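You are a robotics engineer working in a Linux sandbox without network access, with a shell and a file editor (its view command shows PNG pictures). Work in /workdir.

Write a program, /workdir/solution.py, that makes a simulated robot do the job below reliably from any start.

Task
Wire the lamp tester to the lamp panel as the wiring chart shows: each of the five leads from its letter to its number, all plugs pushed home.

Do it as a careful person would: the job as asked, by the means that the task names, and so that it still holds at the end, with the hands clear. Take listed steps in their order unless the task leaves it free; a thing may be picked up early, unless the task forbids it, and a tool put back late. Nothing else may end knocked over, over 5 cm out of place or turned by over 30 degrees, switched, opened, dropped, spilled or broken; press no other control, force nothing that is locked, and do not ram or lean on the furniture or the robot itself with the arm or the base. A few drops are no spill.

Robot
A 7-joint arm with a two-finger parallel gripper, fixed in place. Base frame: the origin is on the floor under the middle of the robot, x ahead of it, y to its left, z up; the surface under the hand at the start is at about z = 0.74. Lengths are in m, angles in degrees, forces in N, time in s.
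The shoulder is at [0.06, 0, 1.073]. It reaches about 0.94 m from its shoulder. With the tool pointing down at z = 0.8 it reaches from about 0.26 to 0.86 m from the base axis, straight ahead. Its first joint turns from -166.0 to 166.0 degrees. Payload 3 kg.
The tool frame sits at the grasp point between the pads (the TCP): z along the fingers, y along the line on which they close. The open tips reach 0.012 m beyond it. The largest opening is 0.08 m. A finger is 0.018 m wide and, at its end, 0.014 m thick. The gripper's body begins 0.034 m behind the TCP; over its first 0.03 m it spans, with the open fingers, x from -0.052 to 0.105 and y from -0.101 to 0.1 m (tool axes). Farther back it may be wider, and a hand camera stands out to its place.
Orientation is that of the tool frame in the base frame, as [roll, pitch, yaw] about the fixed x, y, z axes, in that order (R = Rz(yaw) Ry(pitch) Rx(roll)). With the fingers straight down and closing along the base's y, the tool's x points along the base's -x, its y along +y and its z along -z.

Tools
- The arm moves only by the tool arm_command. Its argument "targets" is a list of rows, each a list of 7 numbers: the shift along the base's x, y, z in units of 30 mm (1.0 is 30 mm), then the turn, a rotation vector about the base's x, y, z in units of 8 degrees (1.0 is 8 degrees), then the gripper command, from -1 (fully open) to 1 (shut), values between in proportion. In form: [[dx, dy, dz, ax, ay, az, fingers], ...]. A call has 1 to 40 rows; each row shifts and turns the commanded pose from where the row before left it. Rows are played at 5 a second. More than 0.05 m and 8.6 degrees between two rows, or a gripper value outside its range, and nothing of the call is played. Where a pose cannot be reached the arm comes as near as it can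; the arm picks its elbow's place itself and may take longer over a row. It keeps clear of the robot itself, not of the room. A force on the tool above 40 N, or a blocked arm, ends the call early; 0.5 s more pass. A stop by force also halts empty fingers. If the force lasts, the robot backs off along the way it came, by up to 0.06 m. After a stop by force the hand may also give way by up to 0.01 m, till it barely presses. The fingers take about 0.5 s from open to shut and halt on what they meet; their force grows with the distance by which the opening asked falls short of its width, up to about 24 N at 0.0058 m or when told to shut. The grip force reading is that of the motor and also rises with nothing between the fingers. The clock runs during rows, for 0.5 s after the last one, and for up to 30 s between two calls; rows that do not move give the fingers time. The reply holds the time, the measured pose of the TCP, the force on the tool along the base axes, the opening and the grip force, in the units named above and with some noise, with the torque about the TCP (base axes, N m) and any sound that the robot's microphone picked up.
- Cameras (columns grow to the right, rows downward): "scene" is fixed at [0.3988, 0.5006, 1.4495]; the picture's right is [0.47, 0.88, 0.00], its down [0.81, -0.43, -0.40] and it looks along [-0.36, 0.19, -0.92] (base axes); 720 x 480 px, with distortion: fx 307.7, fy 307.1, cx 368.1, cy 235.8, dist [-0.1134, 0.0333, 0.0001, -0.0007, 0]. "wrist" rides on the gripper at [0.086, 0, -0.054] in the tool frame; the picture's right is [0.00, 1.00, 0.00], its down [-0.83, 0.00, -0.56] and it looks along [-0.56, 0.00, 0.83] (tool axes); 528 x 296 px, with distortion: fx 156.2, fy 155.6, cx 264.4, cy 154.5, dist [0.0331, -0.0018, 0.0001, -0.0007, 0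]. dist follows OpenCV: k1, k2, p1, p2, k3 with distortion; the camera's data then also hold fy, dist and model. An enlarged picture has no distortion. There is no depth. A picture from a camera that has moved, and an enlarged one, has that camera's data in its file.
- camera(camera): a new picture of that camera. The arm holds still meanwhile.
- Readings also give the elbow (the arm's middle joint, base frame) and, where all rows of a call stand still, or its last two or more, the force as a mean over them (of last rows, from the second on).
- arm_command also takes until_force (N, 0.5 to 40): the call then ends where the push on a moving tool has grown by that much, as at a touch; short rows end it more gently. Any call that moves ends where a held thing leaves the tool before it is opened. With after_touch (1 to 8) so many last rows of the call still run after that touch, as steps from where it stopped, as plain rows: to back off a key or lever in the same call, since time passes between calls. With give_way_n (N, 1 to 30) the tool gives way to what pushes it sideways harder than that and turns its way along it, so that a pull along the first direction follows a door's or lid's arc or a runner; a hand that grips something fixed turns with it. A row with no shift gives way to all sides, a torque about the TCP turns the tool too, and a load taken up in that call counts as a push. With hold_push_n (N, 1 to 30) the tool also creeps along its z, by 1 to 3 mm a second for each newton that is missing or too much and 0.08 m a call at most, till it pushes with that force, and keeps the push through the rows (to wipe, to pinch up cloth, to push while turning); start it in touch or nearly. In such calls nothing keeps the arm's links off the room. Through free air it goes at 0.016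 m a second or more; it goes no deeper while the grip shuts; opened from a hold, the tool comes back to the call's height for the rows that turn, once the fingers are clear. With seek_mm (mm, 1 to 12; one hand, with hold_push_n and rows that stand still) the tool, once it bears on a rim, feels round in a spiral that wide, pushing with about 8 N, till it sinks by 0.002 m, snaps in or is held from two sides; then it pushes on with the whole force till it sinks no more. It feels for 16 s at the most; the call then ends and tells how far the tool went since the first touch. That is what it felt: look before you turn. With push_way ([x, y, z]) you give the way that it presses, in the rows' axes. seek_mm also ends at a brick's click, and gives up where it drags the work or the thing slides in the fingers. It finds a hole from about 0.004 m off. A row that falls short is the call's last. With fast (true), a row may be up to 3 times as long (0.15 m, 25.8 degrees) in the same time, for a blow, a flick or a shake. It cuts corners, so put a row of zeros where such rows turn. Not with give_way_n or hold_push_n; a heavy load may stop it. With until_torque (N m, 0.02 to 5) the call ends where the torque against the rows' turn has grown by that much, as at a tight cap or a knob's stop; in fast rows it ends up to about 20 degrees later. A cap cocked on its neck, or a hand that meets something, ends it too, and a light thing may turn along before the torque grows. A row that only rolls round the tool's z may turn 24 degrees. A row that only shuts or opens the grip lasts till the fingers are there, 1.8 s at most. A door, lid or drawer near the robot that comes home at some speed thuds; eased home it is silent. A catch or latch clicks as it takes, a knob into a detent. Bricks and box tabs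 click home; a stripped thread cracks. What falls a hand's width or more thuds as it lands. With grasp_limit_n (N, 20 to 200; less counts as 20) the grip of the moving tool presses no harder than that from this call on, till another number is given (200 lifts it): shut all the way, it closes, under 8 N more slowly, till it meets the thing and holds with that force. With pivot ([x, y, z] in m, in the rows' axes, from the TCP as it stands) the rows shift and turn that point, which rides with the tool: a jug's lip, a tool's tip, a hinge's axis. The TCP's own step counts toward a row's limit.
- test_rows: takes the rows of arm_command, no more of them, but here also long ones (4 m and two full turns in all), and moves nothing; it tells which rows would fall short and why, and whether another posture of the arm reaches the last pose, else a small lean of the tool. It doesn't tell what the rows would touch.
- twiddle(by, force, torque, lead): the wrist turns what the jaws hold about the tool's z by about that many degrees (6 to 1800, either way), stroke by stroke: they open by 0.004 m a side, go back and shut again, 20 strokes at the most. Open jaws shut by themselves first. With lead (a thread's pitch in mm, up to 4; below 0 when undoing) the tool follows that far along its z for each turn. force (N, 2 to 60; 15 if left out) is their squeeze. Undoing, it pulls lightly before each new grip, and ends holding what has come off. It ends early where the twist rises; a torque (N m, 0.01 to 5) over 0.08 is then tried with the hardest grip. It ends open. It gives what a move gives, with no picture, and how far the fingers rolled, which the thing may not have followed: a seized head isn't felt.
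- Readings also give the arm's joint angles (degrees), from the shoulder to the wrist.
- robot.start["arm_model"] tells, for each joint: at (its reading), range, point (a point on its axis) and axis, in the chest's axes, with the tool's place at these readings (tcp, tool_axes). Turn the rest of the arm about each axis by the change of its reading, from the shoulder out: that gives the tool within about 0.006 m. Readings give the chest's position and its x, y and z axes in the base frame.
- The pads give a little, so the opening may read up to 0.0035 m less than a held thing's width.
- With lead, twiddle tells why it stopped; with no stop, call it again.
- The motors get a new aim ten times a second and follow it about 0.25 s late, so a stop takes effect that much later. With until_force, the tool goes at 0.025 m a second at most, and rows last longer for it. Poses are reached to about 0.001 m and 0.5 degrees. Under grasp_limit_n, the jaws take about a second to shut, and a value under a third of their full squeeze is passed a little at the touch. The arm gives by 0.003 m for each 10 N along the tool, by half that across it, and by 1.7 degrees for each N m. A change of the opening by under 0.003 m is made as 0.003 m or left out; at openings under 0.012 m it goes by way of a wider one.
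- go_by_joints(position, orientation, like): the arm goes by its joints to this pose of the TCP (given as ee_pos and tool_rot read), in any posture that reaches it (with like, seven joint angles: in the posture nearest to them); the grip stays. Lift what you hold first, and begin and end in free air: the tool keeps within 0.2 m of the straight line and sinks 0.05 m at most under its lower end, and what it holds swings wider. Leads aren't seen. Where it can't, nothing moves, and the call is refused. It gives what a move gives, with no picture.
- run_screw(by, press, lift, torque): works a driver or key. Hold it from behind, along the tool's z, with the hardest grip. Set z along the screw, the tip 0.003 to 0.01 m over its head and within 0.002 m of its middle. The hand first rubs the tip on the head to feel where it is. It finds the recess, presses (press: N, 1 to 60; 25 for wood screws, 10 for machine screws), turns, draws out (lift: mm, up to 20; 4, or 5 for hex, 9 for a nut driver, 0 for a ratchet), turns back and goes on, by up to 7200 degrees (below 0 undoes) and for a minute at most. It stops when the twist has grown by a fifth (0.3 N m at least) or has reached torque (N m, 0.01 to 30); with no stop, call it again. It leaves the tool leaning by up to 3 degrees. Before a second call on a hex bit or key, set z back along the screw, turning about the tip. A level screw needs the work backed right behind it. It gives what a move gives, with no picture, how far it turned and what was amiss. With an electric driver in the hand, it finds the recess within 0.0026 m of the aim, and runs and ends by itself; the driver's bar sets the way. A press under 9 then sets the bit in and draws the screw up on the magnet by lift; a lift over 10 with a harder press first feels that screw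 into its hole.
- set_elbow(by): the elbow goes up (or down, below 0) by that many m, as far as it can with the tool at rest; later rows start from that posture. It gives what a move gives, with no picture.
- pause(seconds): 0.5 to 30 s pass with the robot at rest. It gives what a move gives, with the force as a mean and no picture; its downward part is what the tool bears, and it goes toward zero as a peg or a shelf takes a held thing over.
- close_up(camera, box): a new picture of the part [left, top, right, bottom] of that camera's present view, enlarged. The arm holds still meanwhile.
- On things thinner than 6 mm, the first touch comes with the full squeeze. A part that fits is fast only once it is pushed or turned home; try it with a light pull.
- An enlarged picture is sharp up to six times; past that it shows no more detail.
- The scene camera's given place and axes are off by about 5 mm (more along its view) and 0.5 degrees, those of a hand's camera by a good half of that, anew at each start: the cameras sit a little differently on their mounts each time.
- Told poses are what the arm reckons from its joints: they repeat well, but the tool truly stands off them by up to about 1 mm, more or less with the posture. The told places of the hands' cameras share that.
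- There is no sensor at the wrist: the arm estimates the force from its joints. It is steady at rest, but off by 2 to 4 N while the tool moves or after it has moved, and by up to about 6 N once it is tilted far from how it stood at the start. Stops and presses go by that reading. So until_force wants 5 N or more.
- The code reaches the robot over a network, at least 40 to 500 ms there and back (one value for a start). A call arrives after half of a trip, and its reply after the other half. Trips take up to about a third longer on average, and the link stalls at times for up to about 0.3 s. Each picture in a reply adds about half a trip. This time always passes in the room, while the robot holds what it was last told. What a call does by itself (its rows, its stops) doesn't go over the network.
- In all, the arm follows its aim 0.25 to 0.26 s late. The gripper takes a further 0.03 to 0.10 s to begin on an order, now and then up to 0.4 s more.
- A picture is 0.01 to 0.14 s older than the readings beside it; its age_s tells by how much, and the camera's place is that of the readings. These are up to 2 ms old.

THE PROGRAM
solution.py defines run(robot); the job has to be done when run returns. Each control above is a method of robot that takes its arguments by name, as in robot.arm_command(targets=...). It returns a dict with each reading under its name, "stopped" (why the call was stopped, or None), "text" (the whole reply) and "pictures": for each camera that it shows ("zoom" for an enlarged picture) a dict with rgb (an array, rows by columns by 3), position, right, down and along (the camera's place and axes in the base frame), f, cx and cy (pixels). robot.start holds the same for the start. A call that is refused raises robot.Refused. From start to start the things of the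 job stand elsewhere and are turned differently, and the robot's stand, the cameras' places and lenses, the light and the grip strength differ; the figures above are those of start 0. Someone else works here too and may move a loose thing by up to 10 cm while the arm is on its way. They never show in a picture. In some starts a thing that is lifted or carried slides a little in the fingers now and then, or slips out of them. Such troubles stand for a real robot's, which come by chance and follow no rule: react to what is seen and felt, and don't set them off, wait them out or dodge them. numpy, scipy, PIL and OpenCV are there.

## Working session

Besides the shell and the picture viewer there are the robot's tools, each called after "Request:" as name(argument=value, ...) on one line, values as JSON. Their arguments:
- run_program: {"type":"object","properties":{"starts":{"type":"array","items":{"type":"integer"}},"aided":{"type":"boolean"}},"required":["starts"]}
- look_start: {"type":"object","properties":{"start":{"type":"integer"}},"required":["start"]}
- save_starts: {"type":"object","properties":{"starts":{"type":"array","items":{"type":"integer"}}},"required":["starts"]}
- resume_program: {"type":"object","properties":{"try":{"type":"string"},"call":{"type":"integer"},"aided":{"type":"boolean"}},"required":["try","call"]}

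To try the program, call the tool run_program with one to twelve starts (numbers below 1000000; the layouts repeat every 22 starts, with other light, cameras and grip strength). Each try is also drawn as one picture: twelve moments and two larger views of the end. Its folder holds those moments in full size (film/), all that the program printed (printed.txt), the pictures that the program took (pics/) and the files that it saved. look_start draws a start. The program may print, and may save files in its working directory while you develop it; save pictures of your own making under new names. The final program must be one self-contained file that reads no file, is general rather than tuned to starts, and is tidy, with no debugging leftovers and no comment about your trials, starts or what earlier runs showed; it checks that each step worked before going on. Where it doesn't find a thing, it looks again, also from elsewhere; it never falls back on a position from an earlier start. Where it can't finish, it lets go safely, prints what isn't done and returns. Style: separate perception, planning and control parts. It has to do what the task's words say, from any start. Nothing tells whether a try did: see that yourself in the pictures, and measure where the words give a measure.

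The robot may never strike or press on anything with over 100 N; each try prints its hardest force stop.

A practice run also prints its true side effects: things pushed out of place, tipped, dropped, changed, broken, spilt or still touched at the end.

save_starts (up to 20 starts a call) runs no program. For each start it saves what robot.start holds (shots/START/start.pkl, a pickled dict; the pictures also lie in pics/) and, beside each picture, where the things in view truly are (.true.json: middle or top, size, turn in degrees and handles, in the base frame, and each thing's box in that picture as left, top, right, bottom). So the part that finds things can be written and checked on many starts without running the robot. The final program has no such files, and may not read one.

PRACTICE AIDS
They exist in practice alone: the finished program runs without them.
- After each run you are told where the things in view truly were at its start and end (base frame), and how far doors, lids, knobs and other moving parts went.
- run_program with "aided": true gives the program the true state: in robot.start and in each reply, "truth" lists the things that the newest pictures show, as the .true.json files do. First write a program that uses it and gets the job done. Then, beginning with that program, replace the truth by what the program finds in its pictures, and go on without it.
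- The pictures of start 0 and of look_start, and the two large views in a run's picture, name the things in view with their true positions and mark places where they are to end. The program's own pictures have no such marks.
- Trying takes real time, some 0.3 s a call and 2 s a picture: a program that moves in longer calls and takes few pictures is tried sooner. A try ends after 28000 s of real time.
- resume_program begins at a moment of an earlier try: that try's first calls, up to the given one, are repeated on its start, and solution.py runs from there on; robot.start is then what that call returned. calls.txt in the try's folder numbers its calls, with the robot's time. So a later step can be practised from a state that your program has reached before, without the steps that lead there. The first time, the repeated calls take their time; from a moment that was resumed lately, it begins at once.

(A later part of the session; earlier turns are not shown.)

```bash
cd /workdir && ls && wc -l src/*.py && cat mk.sh lg.sh && cat hook.py
```

```text
base.py
cam.py
dbg_tail.py
dev.py
ed.py
ev.py
hook.py
lg.sh
lib.py
mk.sh
mont.py
pics
runs
shots
sol_keep.py
solution.py
src
start0
t1.py
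t10.py
t11.py
t12.py
t13.py
t14.py
t15.py
t2.py
t3.py
t4.py
t5.py
t6.py
t7.py
t8.py
t9.py
v
viz.py
  165 src/00_head.py
   98 src/10_view.py
  144 src/20_boxes.py
   83 src/30_chart.py
  198 src/40_leads.py
  118 src/45_plugs.py
  402 src/50_plan.py
  156 src/60_arm.py
  361 src/70_work.py
 1725 total
cat src/*.py > lib.py
cat lib.py hook.py > solution.py
# condensed log: lg.sh run [from to]
awk -v a=${2:-0} -v b=${3:-99999} '{n=substr($1,2)+0; if(n>=a&&n<=b) print}' runs/$1/log.txt | grep -v "heard: snap  F" | grep -v "^\S* \S*  gauge.* truth (" | grep -v "push True" | grep -v "^\S* \S*  close" | grep -v "took w 0.011[0-4]"| sed 's/np.float64//g; s/array//g; s/stopped in row/row/; s/socket //; s/ of the / /; s/^\[\([0-9]*\) [0-9]*s\]/\1/' | cut -c1-${4:-170}


# ---------------- development logging ----------------
import pickle as _pk, time as _time, builtins as _b
np.set_printoptions(suppress=True,precision=1,linewidth=200)
_D={'gauge':[],'maps':[],'misc':[]}; _S={}
def _log(*a):
    arm=_S.get('arm'); n=_S.get('n',0)
    with open('log.txt','a') as f: _b.print(f"[{n} {arm.reply['clock'] if arm else 0:.0f}s]",*a,file=f)
def print(*a):
    _log('PRINT',*a); _b.print(*a)
def _wrap(owner,name,after=None,before=None):
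    f=owner[name] if isinstance(owner,dict) else getattr(owner,name)
    def g(*a,**k):
        if before: before(*a,**k)
        r=f(*a,**k)
        if after: after(r,*a,**k)
        return r
    if isinstance(owner,dict): owner[name]=g
    else: setattr(owner,name,g)
class _R:
    def __init__(s,r): s._r=r
    def __getattr__(s,k):
        v=getattr(s._r,k)
        if k in('start','Refused'): return v
        def g(**kw):
            _S['n']=_S.get('n',0)+1; r=v(**kw)
            if r.get('truth'): _S['truth']=r['truth']
            if k=='arm_command' and (r['stopped'] or r.get('heard') or 'out of reach' in r['text']):
                _log('   cmd',{a:b for a,b in kw.items() if a!='targets'},'stop:',(r['stopped'] or '')[:70],'heard:',r.get('heard'),'REACH' if 'out of reach' in r['text'] else '','F',r['ft_force'],'w',r['width'])
            return r
        return g
def _sd(p):
    r=_S['room']; return f"({r.right(p)*1000+113:.0f},{r.out(p)*1000:.0f})"
def _pl(p): return f"{p.colour}{_sd(p.centre)}h{wrap(p.heading-135):.0f}s{p.score:.2f}"
def _true(colour,centre):
    T=[t for t in _S.get('truth',[]) if t['name']==colour+' plug']
    return min(T,key=lambda t:np.linalg.norm(t['centre']-centre)) if T else None
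def _gr(g): return f"{'CORD' if g.on_cord else 'body'} cost {g.cost:.2f} skew {wrap(g.pose.heading-g.plug.heading):.0f} tilt {g.pose.tilt:.0f} off {(g.pose.position-g.plug.centre)@level(g.plug.heading)*1000:.1f} tips {(g.pose.position[2]-pad_drop(g.pose.tilt)-_S['room'].bench)*1000:.1f}"
def _map(m,plugs,tag):
    im=np.clip(m.rgb,0,255).astype(np.uint8).copy()
    for p in plugs:
        c=m.sheet.cells(p.at(np.array([-.014,.014,.024,.014,-.014]),np.array([-.006,-.006,0,.006,.006])))
        cv2.polylines(im,[np.round(c*16).astype(np.int32)],True,(255,0,255),1,cv2.LINE_AA,4)
    cv2.imwrite(f"{tag}{_S['n']:03d}.png",im[:,:,::-1])
_wrap(Arm,'__init__',lambda r,s,*a:_S.update(arm=s))
_wrap(Room,'__init__',lambda r,s,*a:(_S.update(room=s),_D.update(boxes=[(b.centre,b.heading) for b in s.boxes],mount=_S['arm'].mount),_log('boxes',[(b.centre*1000,round(b.heading,2)) for b in s.boxes],_S['arm'].mount*1000)))
_wrap(globals(),'read_chart',lambda r,v,l:(_D['misc'].append(('chart',v.picture)),_log('chart',r)))
_wrap(globals(),'socket_labels',lambda r,v,b:_D['misc'].append(('front',v.picture)))
_wrap(BenchMap,'__init__',lambda r,s,v,sh,room,*a:_D['maps'].append((_S['n'],v.picture,(v.hand[0].origin,v.hand[0].axes,v.hand[1]),(sh.middle,sh.right,sh.up,sh.half,sh.cell),[k.filled for k in room.sockets],s.hue,_S.get('truth'))))
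def _job(r,pl,bench,*a):
    P=[p for c in COLOURS for p in bench.plugs(c)]; _map(bench,P,'s')
    _log('SURVEY',' '.join(_pl(p).replace(p.colour,p.colour[0]) for p in P))
    if r: _log('JOB',_pl(r.plug),r.socket.name)
_wrap(Planner,'next_job',_job)
def _close(r,s,plug,*a):
    _map(r[0],[r[1]],'c'); t=_true(plug.colour,r[1].centre)
    _log(' close',_pl(r[1]),t and (Frame.level(r[1].centre,r[1].heading).local(t['centre'])*1000,round((t['yaw']-r[1].heading)%180-90),t['tilt']))
_wrap(Wiring,'close_look',_close)
_wrap(Wiring,'take',lambda r,s,g:_log(' took w',s.arm.width,'off',(s.arm.position-g.pose.position)*1000,'F',s.arm.force),lambda s,g:_log(' grasp',_gr(g),'slide %.0f'%(np.linalg.norm(g.entry.position-g.pose.position)*1000),'draw',g.draw))
_wrap(Wiring,'move_plug',before=lambda s,g,p:_log(' MOVE to',_sd(p.frame.at(g.held.origin)),'turn',round(p.heading-g.pose.heading)))
def _fit(r,s,spans):
    pl=s.moved(r[0]); c=s.colour(pl); t=_true(c,pl.origin)
    _D['gauge'].append((_S['n'],s.view.picture,s.expected.origin,s.expected.axes,spans,r,t))
    _log(' gauge',r[0]*[1e3,1e3,1e3,1,1],round(r[1],2),c,'truth',t and (s.expected.local(t['centre'])*1000,round((t['yaw']-135)%180-90),t['tilt']))
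_wrap(PlugGauge,'fit',_fit)
def _push(r,s,sock,held,**k):
    _log(' push',r,'lean',s.arm.pose.lean,'plug-home',sock.plug().local(s.arm.frame.at(held.origin))*1000,'w',s.arm.width,'F',s.arm.force)
_wrap(Wiring,'insert',_push)
_wrap(Wiring,'push_again',lambda r,s,k,g:_log(' AGAIN',k.name,g,k.filled))
_wrap(Wiring,'inspect',lambda r,s:_log('INSPECT',r))
_run=run
def run(robot):
    t=_time.time()
    try: _run(_R(robot))
    finally:
        _pk.dump(_D,open('D.pkl','wb')); _log('END real',round(_time.time()-t))
        if 'room' in _S: _b.print('filled',sum(k.filled for k in _S['room'].sockets),'calls',_S['n'],'real',round(_time.time()-t))
```

```bash
cd /workdir && cat src/00_head.py src/60_arm.py src/70_work.py
```

```text
"""Wire the lamp tester to the lamp panel as the wiring chart shows.

The file has four parts: the shapes of the things, perception, planning and control.
Lengths are in metres and angles in degrees, in the base frame unless told otherwise.
"""
import re
from collections import Counter
from dataclasses import dataclass, replace
from functools import cache
from itertools import combinations, islice, pairwise, permutations, product

import cv2
import numpy as np
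from scipy import ndimage
from scipy.optimize import least_squares
from scipy.spatial.transform import Rotation

# ======================================================================================
# Shapes of the things
# ======================================================================================

UP = np.array([0.0, 0.0, 1.0])
BENCH_Z = 0.74

BOX_LENGTH, BOX_DEPTH, BOX_HEIGHT = 0.204, 0.078, 0.086
SOCKET_PITCH, SOCKET_HEIGHT, RING_RADIUS = 0.038, 0.040, 0.009
SOCKET_OFFSETS = SOCKET_PITCH * np.arange(-2, 3)
LAMP_WIDTH, LAMP_LENGTH, LAMP_HEIGHT = 0.013, 0.060, 0.088

PLUG_RADIUS, BODY_HALF = 0.006, 0.014
PIN_RADIUS, PIN_END, BOOT_END = 0.0026, 0.024, -0.024
LEAD_LENGTH = 0.478
COLOURS = ("red", "yellow", "green", "blue", "white")

CAMERA_PLACE = np.array([0.086, 0.0, -0.054])


def level(heading):
    """The horizontal unit vector with that heading."""
    return np.array([np.cos(np.radians(heading)), np.sin(np.radians(heading)), 0.0])


def heading_of(vector):
    return float(np.degrees(np.arctan2(vector[1], vector[0])))


def wrap(angle):
    return (angle + 180.0) % 360.0 - 180.0


def block_corners(low, high):
    return np.array([[x, y, z] for x in (low[0], high[0]) for y in (low[1], high[1])
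                     for z in (low[2], high[2])])


def finger_blocks(opening):
    """Each finger's pad and link, as the low and high corners of blocks in the tool frame."""
    blocks = []
    for side in (-1.0, 1.0):
        for wide, inner, outer, back, front in ((0.009, 0.0, 0.0145, -0.007, 0.012),
                                                (0.0105, 0.008, 0.021, -0.016, -0.007),
                                                (0.0105, 0.008, 0.026, -0.034, -0.016)):
            span = sorted([side * (opening / 2 + inner), side * (opening / 2 + outer)])
            blocks.append((np.array([-wide, span[0], back]), np.array([wide, span[1], front])))
    return blocks


@dataclass(frozen=True)
class Frame:
    """The place of a thing and its axes, as columns. A plug's are its pin, its left and its up."""
    origin: np.ndarray
    axes: np.ndarray

    @classmethod
    def level(cls, origin, heading):
        return cls(origin, np.column_stack([level(heading), level(heading + 90.0), UP]))

    def at(self, local):
        return self.origin + np.asarray(local) @ self.axes.T

    def local(self, points):
        return (np.asarray(points) - self.origin) @ self.axes

    def carrying(self, inner):
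        """A frame that is given within this one, as seen from the room."""
        return Frame(self.at(inner.origin), self.axes @ inner.axes)

    def holding(self, outer):
        """A frame of the room, as seen from within this one."""
        return Frame(self.local(outer.origin), self.axes.T @ outer.axes)


@dataclass(frozen=True)
class Pose:
    """A pose of the TCP, the camera towards the heading.

    The fingers point down, tipped forward by tilt; the wrist then leans to the left by lean.
    The heading is not wrapped, so that it also tells which way round the wrist is turned.
    """
    position: np.ndarray
    heading: float
    tilt: float = 0.0
    lean: float = 0.0

    @property
    def axes(self):
        angles = [self.heading, 180.0 - self.lean, self.tilt]
        return Rotation.from_euler("ZXY", angles, degrees=True).as_matrix()

    @property
    def frame(self):
        return Frame(self.position, self.axes)

    def shifted(self, shift):
        return replace(self, position=self.position + shift)

    def towards(self, other, share):
        return Pose(*(mine + share * (theirs - mine) for mine, theirs in (
            (self.position, other.position), (self.heading, other.heading),
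            (self.tilt, other.tilt), (self.lean, other.lean))))

    def placing(self, local, point):
        """The same orientation, with that point of the tool at this point of the room."""
        return replace(self, position=point - self.axes @ local)


@dataclass
class Box:
    """A box with five sockets: the middle socket, and the heading that leads into it."""
    centre: np.ndarray
    heading: float

    @property
    def inward(self):
        return level(self.heading)

    @property
    def right(self):
        return level(self.heading - 90.0)

    def socket(self, index):
        return self.centre + SOCKET_OFFSETS[index] * self.right


@dataclass(eq=False)
class Socket:
    """A socket, the colour of the lead that belongs in it, and whether a plug sits in it."""
    name: str
    mouth: Frame
    colour: str
    filled: bool = False

    @property
    def heading(self):
        return heading_of(self.mouth.axes[:, 0])

    def plug(self, gap=0.0, roll=0.0):
        """Where a plug is that stands that far short of home."""
        axes = self.mouth.axes @ Rotation.from_euler("x", -roll, degrees=True).as_matrix()
        return Frame(self.mouth.at([-BODY_HALF - gap, 0.0, 0.0]), axes)


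class Trouble(Exception):
    """A step did not work."""


# ======================================================================================
# Control
# ======================================================================================

class Arm:
    """Moves the tool through poses, works the fingers and takes pictures."""

    def __init__(self, robot):
        self.robot = robot
        self.reply = robot.start
        self.opening = float(robot.start["width"])
        self.mount = np.zeros(6)
        self.sounds = []
        self.shoulder = np.add(robot.start["chest position"], robot.start["arm_model"]["point"][1])
        self.lens = robot.start["pictures"]["wrist"]
        self.camera_in_tool = self.frame.holding(camera_frame(self.lens))
        self.tool_in_camera = camera_frame(self.lens).holding(self.frame)
        azimuth = heading_of(self.position)
        heading = azimuth + (heading_of(self.axes[:, 0]) - azimuth - 40.0) % 360.0 + 40.0
        self.pose = Pose(self.position, heading)
        self.aim = (self.position, self.pose.axes)

    @property
    def position(self):
        return np.array(self.reply["ee_pos"], float)

    @property
    def axes(self):
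        return Rotation.from_euler("xyz", self.reply["tool_rot"], degrees=True).as_matrix()

    @property
    def frame(self):
        return Frame(self.position, self.axes)

    @property
    def width(self):
        return float(self.reply["width"])

    @property
    def force(self):
        return np.array(self.reply["ft_force"], float)

    def row(self, shift=(0.0, 0.0, 0.0), turn=(0.0, 0.0, 0.0)):
        grip = float(np.clip(1.0 - self.opening / 0.04, -1.0, 1.0))
        return [*map(float, np.divide(shift, 0.03)), *map(float, np.divide(turn, 8.0)), grip]

    def steps(self, poses, stride, turn):
        """The poses that the rows end in, on the way through the given ones."""
        steps, last = [], self.pose
        for pose in poses:
            angle = np.linalg.norm([pose.heading - last.heading, pose.tilt - last.tilt,
                                    pose.lean - last.lean])
            distance = np.linalg.norm(pose.position - last.position)
            count = int(max(1, np.ceil(distance / stride), np.ceil(angle / turn)))
            steps += [last.towards(pose, (n + 1) / count) for n in range(count)]
            last = pose
        return steps

    def rows(self, steps):
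        rows, (position, axes) = [], self.aim
        for step in steps:
            turn = Rotation.from_matrix(step.axes @ axes.T).as_rotvec(degrees=True)
            rows.append(self.row(step.position - position, turn))
            position, axes = step.position, step.axes
        return rows

    def send(self, rows, **options):
        self.reply = self.robot.arm_command(targets=rows, **options)
        if self.reply.get("heard"):
            self.sounds += re.findall("[a-z]+", str(self.reply["heard"]))

    def heard(self, sound):
        """Whether that sound was heard since it was last asked for."""
        count = len(self.sounds)
        self.sounds = [other for other in self.sounds if other != sound]
        return len(self.sounds) < count

    def in_reach(self, *poses):
        rows = self.rows(self.steps(poses, 0.06, 20.0))
        return len(rows) <= 40 and "every row is in reach" in self.robot.test_rows(targets=rows)["text"]

    def move(self, *poses, stride=0.03, turn=6.5, **options):
        """Goes through the poses; tells whether it got to the last without being stopped."""
        steps = self.steps(poses, stride, turn)
        for first in range(0, len(steps), 40):
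            part = steps[first:first + 40]
            self.send(self.rows(part), **options)
            if self.reply["stopped"] or "out of reach" in self.reply["text"]:
                self.take_over(part)
                return False
            self.pose, self.aim = part[-1], (part[-1].position, part[-1].axes)
        return True

    def take_over(self, steps):
        """Goes on from where the tool truly is, after a move that fell short."""
        def miss(step):
            return (np.linalg.norm(step.position - self.position)
                    + 0.1 * np.linalg.norm(step.axes - self.axes))
        self.pose = replace(min([self.pose, *steps], key=miss), position=self.position)
        self.aim = (self.position, self.axes)

    def go(self, *poses, **options):
        if not self.move(*poses, **options):
            raise Trouble(f"the arm fell short: {self.reply['stopped'] or 'out of reach'}")

    def settle(self):
        """Takes out what is left between the pose asked and the pose reached, in free air."""
        for _ in range(4):
            shift = np.linalg.norm(self.pose.position - self.position)
            turn = np.degrees(Rotation.from_matrix(self.pose.axes @ self.axes.T).magnitude())
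            if shift < 0.0004 and turn < 0.5:
                return
            if shift > 0.04 or turn > 30.0:
                break
            self.aim = (self.position, self.axes)
            count = int(max(shift / 0.02, turn / 6.0)) + 1
            row = np.array(self.rows([self.pose])[0])
            row[:6] *= 0.85 / count
            self.send([row.tolist()] * count + [self.row()])
            self.aim = (self.pose.position, self.pose.axes)
        if np.linalg.norm(self.pose.position - self.position) > 0.002:
            raise Trouble("the arm is held off its aim")

    def ease(self):
        """Takes the aim back to where the tool is, so that it no longer presses."""
        self.move(replace(self.pose, position=self.position))

    def rest(self):
        self.send([self.row()])

    def grip(self, opening):
        if opening != self.opening:
            self.opening = opening
            self.send([self.row()])

    def look(self, points=None):
        """A view from the hand camera, enlarged as far as still shows all the points."""
        self.rest()
        if points is None:
            picture = self.robot.camera(camera="wrist")["pictures"]["wrist"]
        else:
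            picture = self.robot.close_up(camera="wrist", box=self.zoom_box(points))["pictures"]["zoom"]
        return View(picture, self.mount, (camera_frame(picture).carrying(self.tool_in_camera), self.width))

    def zoom_box(self, points):
        camera = self.frame.carrying(self.camera_in_tool)
        told = dict(self.lens, position=camera.origin, **dict(zip(("right", "down", "along"), camera.axes.T)))
        size = np.array(self.lens["rgb"].shape[1::-1])
        pixels = np.clip(View(told, self.mount).pixels(points), 0, size)
        low, high = pixels.min(0), pixels.max(0)
        half = size / 2 * np.clip(((high - low) / size).max(), 1 / 6, 1.0)
        middle = np.clip((low + high) / 2, half, size - half)
        return [int(round(edge)) for edge in (*(middle - half), *(middle + half))]


def box_points(middle, *halves):
    """The corners of a region round a middle point, given by its half edges."""
    points = np.array([middle])
    for half in halves:
        points = np.vstack([points + half, points - half])
    return points


def camera_at(point, heading, tilt, lean=0.0):
    return Pose(point, heading, tilt, lean).placing(CAMERA_PLACE, point)


class Setup:
    """Finds the boxes, measures their sockets and reads the chart."""

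    SOCKET_VIEWS = [(0, 0.0, 0.16, 0.12, 0, 62, 0), (0, 0.05, 0.11, 0.15, 25, 40, 0),
                    (0, 0.0, 0.085, 0.12, 0, 30, 0), (1, -0.03, 0.16, 0.12, 0, 62, 0),
                    (1, -0.07, 0.12, 0.15, -15, 40, 15), (1, -0.02, 0.085, 0.12, 0, 30, 0)]

    def __init__(self, arm):
        self.arm = arm

    def room(self):
        boxes, fronts = self.measure(self.find_boxes())
        chart = self.chart(boxes, fronts)
        sockets = [Socket(f"socket {index + 1} of the {name}", Frame.level(box.socket(index), box.heading), colour)
                   for colour, indices in chart.items()
                   for name, box, index in zip(("tester", "panel"), boxes, indices)]
        return Room(boxes, sockets, self.arm.shoulder)

    def panel_guesses(self):
        """Where the panel may be, by the first pictures and then by looks round the bench."""
        guesses = [find_panel(View(picture)) for picture in self.arm.robot.start["pictures"].values()]
        yield max(guesses, key=lambda guess: guess[1])
        for azimuth in (55.0, 25.0, 80.0, -5.0):
            self.arm.go(Pose(0.48 * level(azimuth) + 1.08 * UP, azimuth + 90.0, 25.0))
            yield find_panel(self.arm.look())

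    def find_boxes(self):
        for panel, score in self.panel_guesses():
            if score < 0.6:
                continue
            for out, height in ((0.12, 0.36), (0.06, 0.32)):
                middle = panel.centre - 0.11 * panel.right
                self.arm.go(camera_at(middle - out * panel.inward + height * UP, panel.heading, 45.0))
                view = self.arm.look(box_points(middle + 0.05 * UP + 0.04 * panel.inward,
                                                0.36 * panel.right, 0.12 * panel.inward))
                panel = find_panel(view)[0] or panel
                tester = find_tester(view, panel)[0]
                if tester is not None:
                    return [tester, panel]
        raise Trouble("the tester and the panel were not found")

    def measure(self, boxes):
        """Looks at the sockets from several sides, which also tells how the camera sits."""
        arm = self.arm
        for nudge in (0.0, 0.015, -0.015):
            sightings, fronts, misfit = [], {}, np.inf
            for number, right, out, up, turn, tilt, lean in self.SOCKET_VIEWS:
                box = boxes[number]
                eye = box.centre + (right + nudge) * box.right - out * box.inward + up * UP
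                arm.go(camera_at(eye, box.heading + turn, tilt, lean))
                view = arm.look(box_points(box.centre + 0.012 * UP, 0.105 * box.right, 0.035 * UP))
                pixels = find_sockets(view, box)
                if len(pixels) >= 3:
                    sightings.append((view.picture, number, pixels))
                    fronts.setdefault(number, view.picture)
                    arm.mount, boxes, misfit = adjust(sightings, boxes)
            if len(sightings) >= 5 and misfit < 0.8:
                return boxes, [View(fronts[number], arm.mount) for number in range(2)]
        raise Trouble("the sockets could not be measured")

    def chart(self, boxes, fronts):
        """For each colour, the indices of its sockets on the tester and on the panel."""
        labels = [socket_labels(view, box) for view, box in zip(fronts, boxes)]
        box, middle = boxes[0], (boxes[0].centre + boxes[1].centre) / 2
        for right, out, height in ((0.0, 0.08, 0.26), (-0.06, 0.04, 0.30), (0.06, 0.12, 0.22)):
            self.arm.go(camera_at(middle + right * box.right - out * box.inward + height * UP, box.heading, 80.0))
            view = self.arm.look(box_points(middle + 0.26 * box.inward + 0.08 * UP, 0.26 * box.right,
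                                            0.13 * UP + 0.07 * box.inward))
            chart = read_chart(view, labels)
            if chart is not None:
                return chart
        raise Trouble("the wiring chart could not be read")


class Wiring:
    """Takes the plugs one by one and pushes them home."""

    SURVEY_SPOTS = [(0.02, 0.15, 0.30, 20.0), (-0.1, 0.13, 0.28, 20.0), (0.13, 0.13, 0.28, 20.0),
                    (0.02, 0.24, 0.24, 45.0)]
    MOST_STEPS, MOST_FAILURES = 70, 10

    def __init__(self, arm, room):
        self.arm, self.room = arm, room
        self.planner = Planner(room)
        self.hue = None
        self.way_down = None
        self.failures = 0

    def run(self):
        for _ in range(self.MOST_STEPS):
            if self.failures == self.MOST_FAILURES:
                break
            try:
                complete = len(self.room.filled) == len(self.room.sockets)
                if self.arm.heard("pop") or complete:
                    if self.inspect() and complete:
                        return
                else:
                    self.do_next()
                self.failures = 0
            except (Trouble, self.arm.robot.Refused) as trouble:
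                self.failures += 1
                print(f"Trying again: {trouble}.")
                self.let_go()
        raise Trouble("too many steps went wrong")

    # ---- looking

    def travel(self, *poses):
        """Goes to the poses by way of a height that clears the boxes."""
        room = self.room
        above = [room.raised(pose, max(TRAVEL_HEIGHT, pose.position[2] - room.bench))
                 for pose in (self.arm.pose, poses[0])]
        self.arm.go(*above, *poses)

    def look_down(self, point, height, heading, tilt=USUAL_TILT):
        """Brings the camera that high over the point, or as nearly over it as the arm reaches."""
        upright = camera_at(point + height * UP, max(heading, heading_of(point) + 55.0), tilt)
        target = upright.frame.local(point)
        pose = self.room.leaning(lambda lean: replace(upright, lean=lean).placing(target, point))
        if pose is None:
            raise Trouble("a place to look from is out of reach")
        self.travel(pose)

    def survey(self, right, out, height, tilt):
        """The whole bench in front of the boxes, seen from over that spot."""
        room = self.room
        self.arm.grip(0.02)
        self.look_down(room.spot(right, out), height, room.heading, tilt)
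        middle = room.spot(0.02, 0.15, PLUG_RADIUS + 0.001)
        view = self.arm.look(box_points(middle, 0.29 * level(room.heading + 90.0), 0.16 * level(room.heading)))
        bench = BenchMap(view, Sheet.flat(middle, room.heading, 0.62, 0.34, 0.001), room)
        self.hue = bench.hue
        return bench

    def close_look(self, plug):
        """The bench round a plug, seen from right above it, and that plug as it lies now."""
        room = self.room
        heading = room.heading + np.clip(wrap(plug.heading - room.heading), -20.0, 45.0)
        self.look_down(plug.centre, 0.191, heading)
        middle = plug.at(-0.01)
        view = self.arm.look(box_points(middle, 0.07 * level(heading), 0.1 * level(heading + 90.0)))
        bench = BenchMap(view, Sheet.flat(middle, heading, 0.22, 0.18, 0.0005), room, self.hue)

        def distance(other):
            return np.linalg.norm(other.centre - plug.centre)
        near = [other for other in bench.plugs(plug.colour) if distance(other) < 0.02]
        if not near:
            raise Trouble(f"the {plug.colour} plug is not where it was seen")
        return bench, max(near, key=lambda other: other.score - 15.0 * distance(other))

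    def gauge(self, expected, spans, in_hand=False):
        """Measures a plug from near by: how it differs from what is expected, and its colour."""
        outline = expected.at(block_corners((-0.034, -0.012, -0.006), (0.034, 0.012, 0.006)))
        view = self.arm.look(self.arm.frame.at(outline) if in_hand else outline)
        gauge = PlugGauge(view, view.hand[0].carrying(expected) if in_hand else expected)
        terms, score = gauge.fit(spans)
        return terms, gauge.colour(gauge.moved(terms)) if score > 0.3 else None

    # ---- one plug from the bench

    def find_job(self):
        """The view of the bench and the next job. Where there is none, or none has worked, it looks from elsewhere."""
        spots = self.SURVEY_SPOTS
        for n in range(len(spots)):
            bench = self.survey(*spots[(self.failures // 2 + n) % len(spots)])
            job = self.planner.next_job(bench)
            if job is not None:
                return bench, job
        raise Trouble("no loose plug is in view")

    def do_next(self):
        """Plugs in one plug, or moves it to where that can be done."""
        bench, job = self.find_job()
        self.planner.attempts.append(job.plug)
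        for grasp, pose in self.planner.ways(job, bench, *self.close_look(job.plug))[:20]:
            if self.arm.in_reach(self.room.raised(grasp.entry, TRAVEL_HEIGHT), grasp.entry, grasp.pose):
                self.take(grasp)
                return self.plug_in(grasp, job.socket) if pose is None else self.move_plug(grasp, pose)
        raise Trouble(f"there is no way to take the {job.plug.colour} plug")

    def take(self, grasp):
        """Comes down on the lead and closes the fingers on it."""
        arm = self.arm
        self.planner.tried.append(grasp.entry)
        arm.grip(grasp.opening)
        self.travel(grasp.entry.shifted(0.02 * UP))
        arm.settle()
        arm.move(grasp.entry, stride=0.004, until_force=8.0)
        if arm.position[2] > grasp.entry.position[2] + 0.002:
            raise Trouble(f"the fingers met something above the {grasp.plug.colour} plug")
        slide = grasp.pose.position - grasp.entry.position
        if slide.any() and not arm.move(arm.pose.shifted(slide), stride=0.004, until_force=8.0):
            raise Trouble(f"the fingers met something beside the {grasp.plug.colour} plug")
        arm.grip(0.0)
        self.check_hold(grasp.plug.colour, grasp.on_cord)

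    def check_hold(self, colour, on_cord=False):
        least, most = (0.0012, 0.0085) if on_cord else (0.0098, 0.0132)
        if not least < self.arm.width < most:
            raise Trouble(f"the {colour} lead is not held properly")

    def carry(self, grasp, *poses):
        moved = self.arm.move(*poses, stride=0.015, turn=5.0)
        self.check_hold(grasp.plug.colour, grasp.on_cord)
        if not moved:
            raise Trouble(f"the {grasp.plug.colour} lead could not be carried")

    def lift(self, grasp, height):
        """The poses that draw the plug back from under what lies ahead of it, and raise it."""
        room = self.room
        start = grasp.pose.shifted(0.004 * UP)
        drawn = start.shifted(0.006 * UP - grasp.draw * level(heading_of(grasp.lying.axes[:, 0])))
        if not room.free(drawn, 0.012):
            drawn = start
        drawn = drawn.shifted(level(room.heading) * min(room.out(drawn.position) - 0.075, 0.0))
        self.way_down = room.raised(drawn, start.position[2] - room.bench)
        return start, drawn, room.raised(drawn, height)

    def move_plug(self, grasp, pose):
        room = self.room
        self.planner.moved[grasp.plug.colour] += 1
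        height = grasp.pose.position[2] - room.bench + (0.016 if grasp.on_cord else 0.025)
        self.carry(grasp, *self.lift(grasp, height), room.raised(pose, height), pose.shifted(0.008 * UP))
        self.arm.move(pose, stride=0.004, until_force=8.0)
        self.release(0.0)

    def plug_in(self, grasp, socket):
        arm, room = self.arm, self.room
        held = grasp.held
        held = replace(held, origin=held.origin + arm.axes.T @ UP * (grasp.pose.position[2] - arm.position[2]))
        inward = level(socket.heading)
        above = self.home(socket, held).shifted(-0.05 * inward + (CARRY_HEIGHT - SOCKET_HEIGHT) * UP)
        self.carry(grasp, *self.lift(grasp, above.position[2] - room.bench), above)
        for attempt in range(3):
            held = self.measure_held(held, socket.colour)
            if self.insert(socket, held, feel=attempt > 0):
                break
            self.carry(grasp, arm.pose.shifted(-0.03 * inward), above)
        else:
            raise Trouble(f"the plug does not go into {socket.name}")
        socket.filled = True
        self.release(0.004)
        self.see_home(socket)

    # ---- at a socket

    def home(self, socket, held):
        pose = self.room.plugging(socket, held)
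        if pose is None:
            raise Trouble(f"{socket.name} is out of reach")
        return pose

    def measure_held(self, held, colour):
        """Where the plug truly is in the fingers. Height and pitch are seen less sharply than the rest."""
        terms, seen = self.gauge(held, (0.009, 0.0015, 0.006, 16.0, 2.0), in_hand=True)
        if seen != colour:
            raise Trouble(f"what the fingers hold is not a {colour} plug")
        ahead, _, up, pitch, _ = terms
        up = up + 0.001 if abs(up + 0.0015) > 0.0012 else -0.0005
        return held.carrying(PlugGauge.change(np.array([ahead, 0.0, up, pitch * (abs(pitch) > 1.5), 0.0])))

    def insert(self, socket, held, feel):
        """Brings the pin before the socket and pushes; tells whether it went in."""
        arm = self.arm
        home, inward = self.home(socket, held), level(socket.heading)
        before = home.shifted(-0.017 * inward)
        arm.go(self.room.raised(before, arm.pose.position[2] - self.room.bench), before, stride=0.012)
        arm.settle()
        arm.heard("snap")
        if feel:
            arm.move(home.shifted(-0.006 * inward), stride=0.0012, until_force=6.0)
            arm.send([arm.row()] * 3, hold_push_n=22.0, seek_mm=4.0, push_way=inward.tolist())
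            arm.take_over([home])
        else:
            self.push(home, inward)
        self.check_hold(socket.colour)
        if arm.heard("snap"):
            return True
        plug = arm.frame.carrying(self.measure_held(held, socket.colour))
        short, *off_axis = socket.plug().local(plug.origin)
        return short > -0.0065 and np.hypot(*off_axis) < 0.005

    def push(self, home, inward):
        if self.arm.move(home.shifted(OVERTRAVEL * inward), stride=0.0012, until_force=26.0):
            self.arm.ease()

    def release(self, back):
        arm = self.arm
        self.way_down = None
        arm.grip(0.02)
        arm.go(arm.pose.shifted(0.02 * UP - back * level(self.room.heading)), stride=0.01)

    def gap(self, socket):
        """How far the plug in a socket stands short of home; None where there is none."""
        self.look_down(socket.mouth.at([-0.03, 0.0, 0.0]), 0.158, socket.heading)
        terms, seen = self.gauge(socket.plug(0.003), (0.005, 0.002, 0.004, 3.0, 2.0))
        return 0.003 - terms[0] if seen == socket.colour else None

    def see_home(self, socket):
        """Looks at a plug in its socket and pushes it again if need be; tells whether all was well."""
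        for attempt in range(3):
            gap = self.gap(socket)
            socket.filled = gap is not None
            if gap is None or gap < 0.0015:
                return socket.filled and attempt == 0
            self.push_again(socket, gap)
        return False

    def push_again(self, socket, gap):
        arm = self.arm
        home, inward = self.home(socket, USUAL_HOLD), level(socket.heading)
        pose = home.shifted(-gap * inward)
        arm.grip(0.02)
        self.travel(pose.shifted(0.02 * UP))
        arm.settle()
        if arm.move(pose, stride=0.004, until_force=8.0):
            arm.grip(0.0)
            socket.filled = arm.width > 0.008
            self.push(home, inward)
        self.release(0.004)

    def inspect(self):
        """Looks at all the plugs that should be in; tells whether all was well."""
        sockets = sorted(self.room.filled, key=lambda socket: self.room.right(socket.mouth.origin))
        return all([self.see_home(socket) for socket in sockets])

    def let_go(self):
        """Lays down what the fingers still hold, and raises the hand clear."""
        arm, room = self.arm, self.room
        if self.way_down is not None and arm.width > 0.0012:
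            clear = arm.pose.shifted(level(room.heading) * min(room.out(arm.position) - 0.075, 0.0))
            height = max(clear.position[2], self.way_down.position[2] + 0.02) - room.bench
            arm.move(clear, room.raised(clear, height), room.raised(self.way_down, height), stride=0.015, turn=5.0)
            arm.move(room.raised(arm.pose, self.way_down.position[2] - room.bench), stride=0.005, until_force=8.0)
        self.way_down = None
        arm.grip(0.022)
        arm.move(room.raised(arm.pose, max(TRAVEL_HEIGHT, arm.position[2] - room.bench)), stride=0.015)


def run(robot):
    arm, room = Arm(robot), None
    try:
        room = Setup(arm).room()
        Wiring(arm, room).run()
        print("All five leads are plugged in as the chart shows.")
    except (Trouble, robot.Refused) as trouble:
        missing = [socket.name for socket in room.sockets if not socket.filled] if room else ["all sockets"]
        print(f"Not done: {trouble}. Without a plug: {', '.join(missing) or 'none, but not all are seen home'}.")
```

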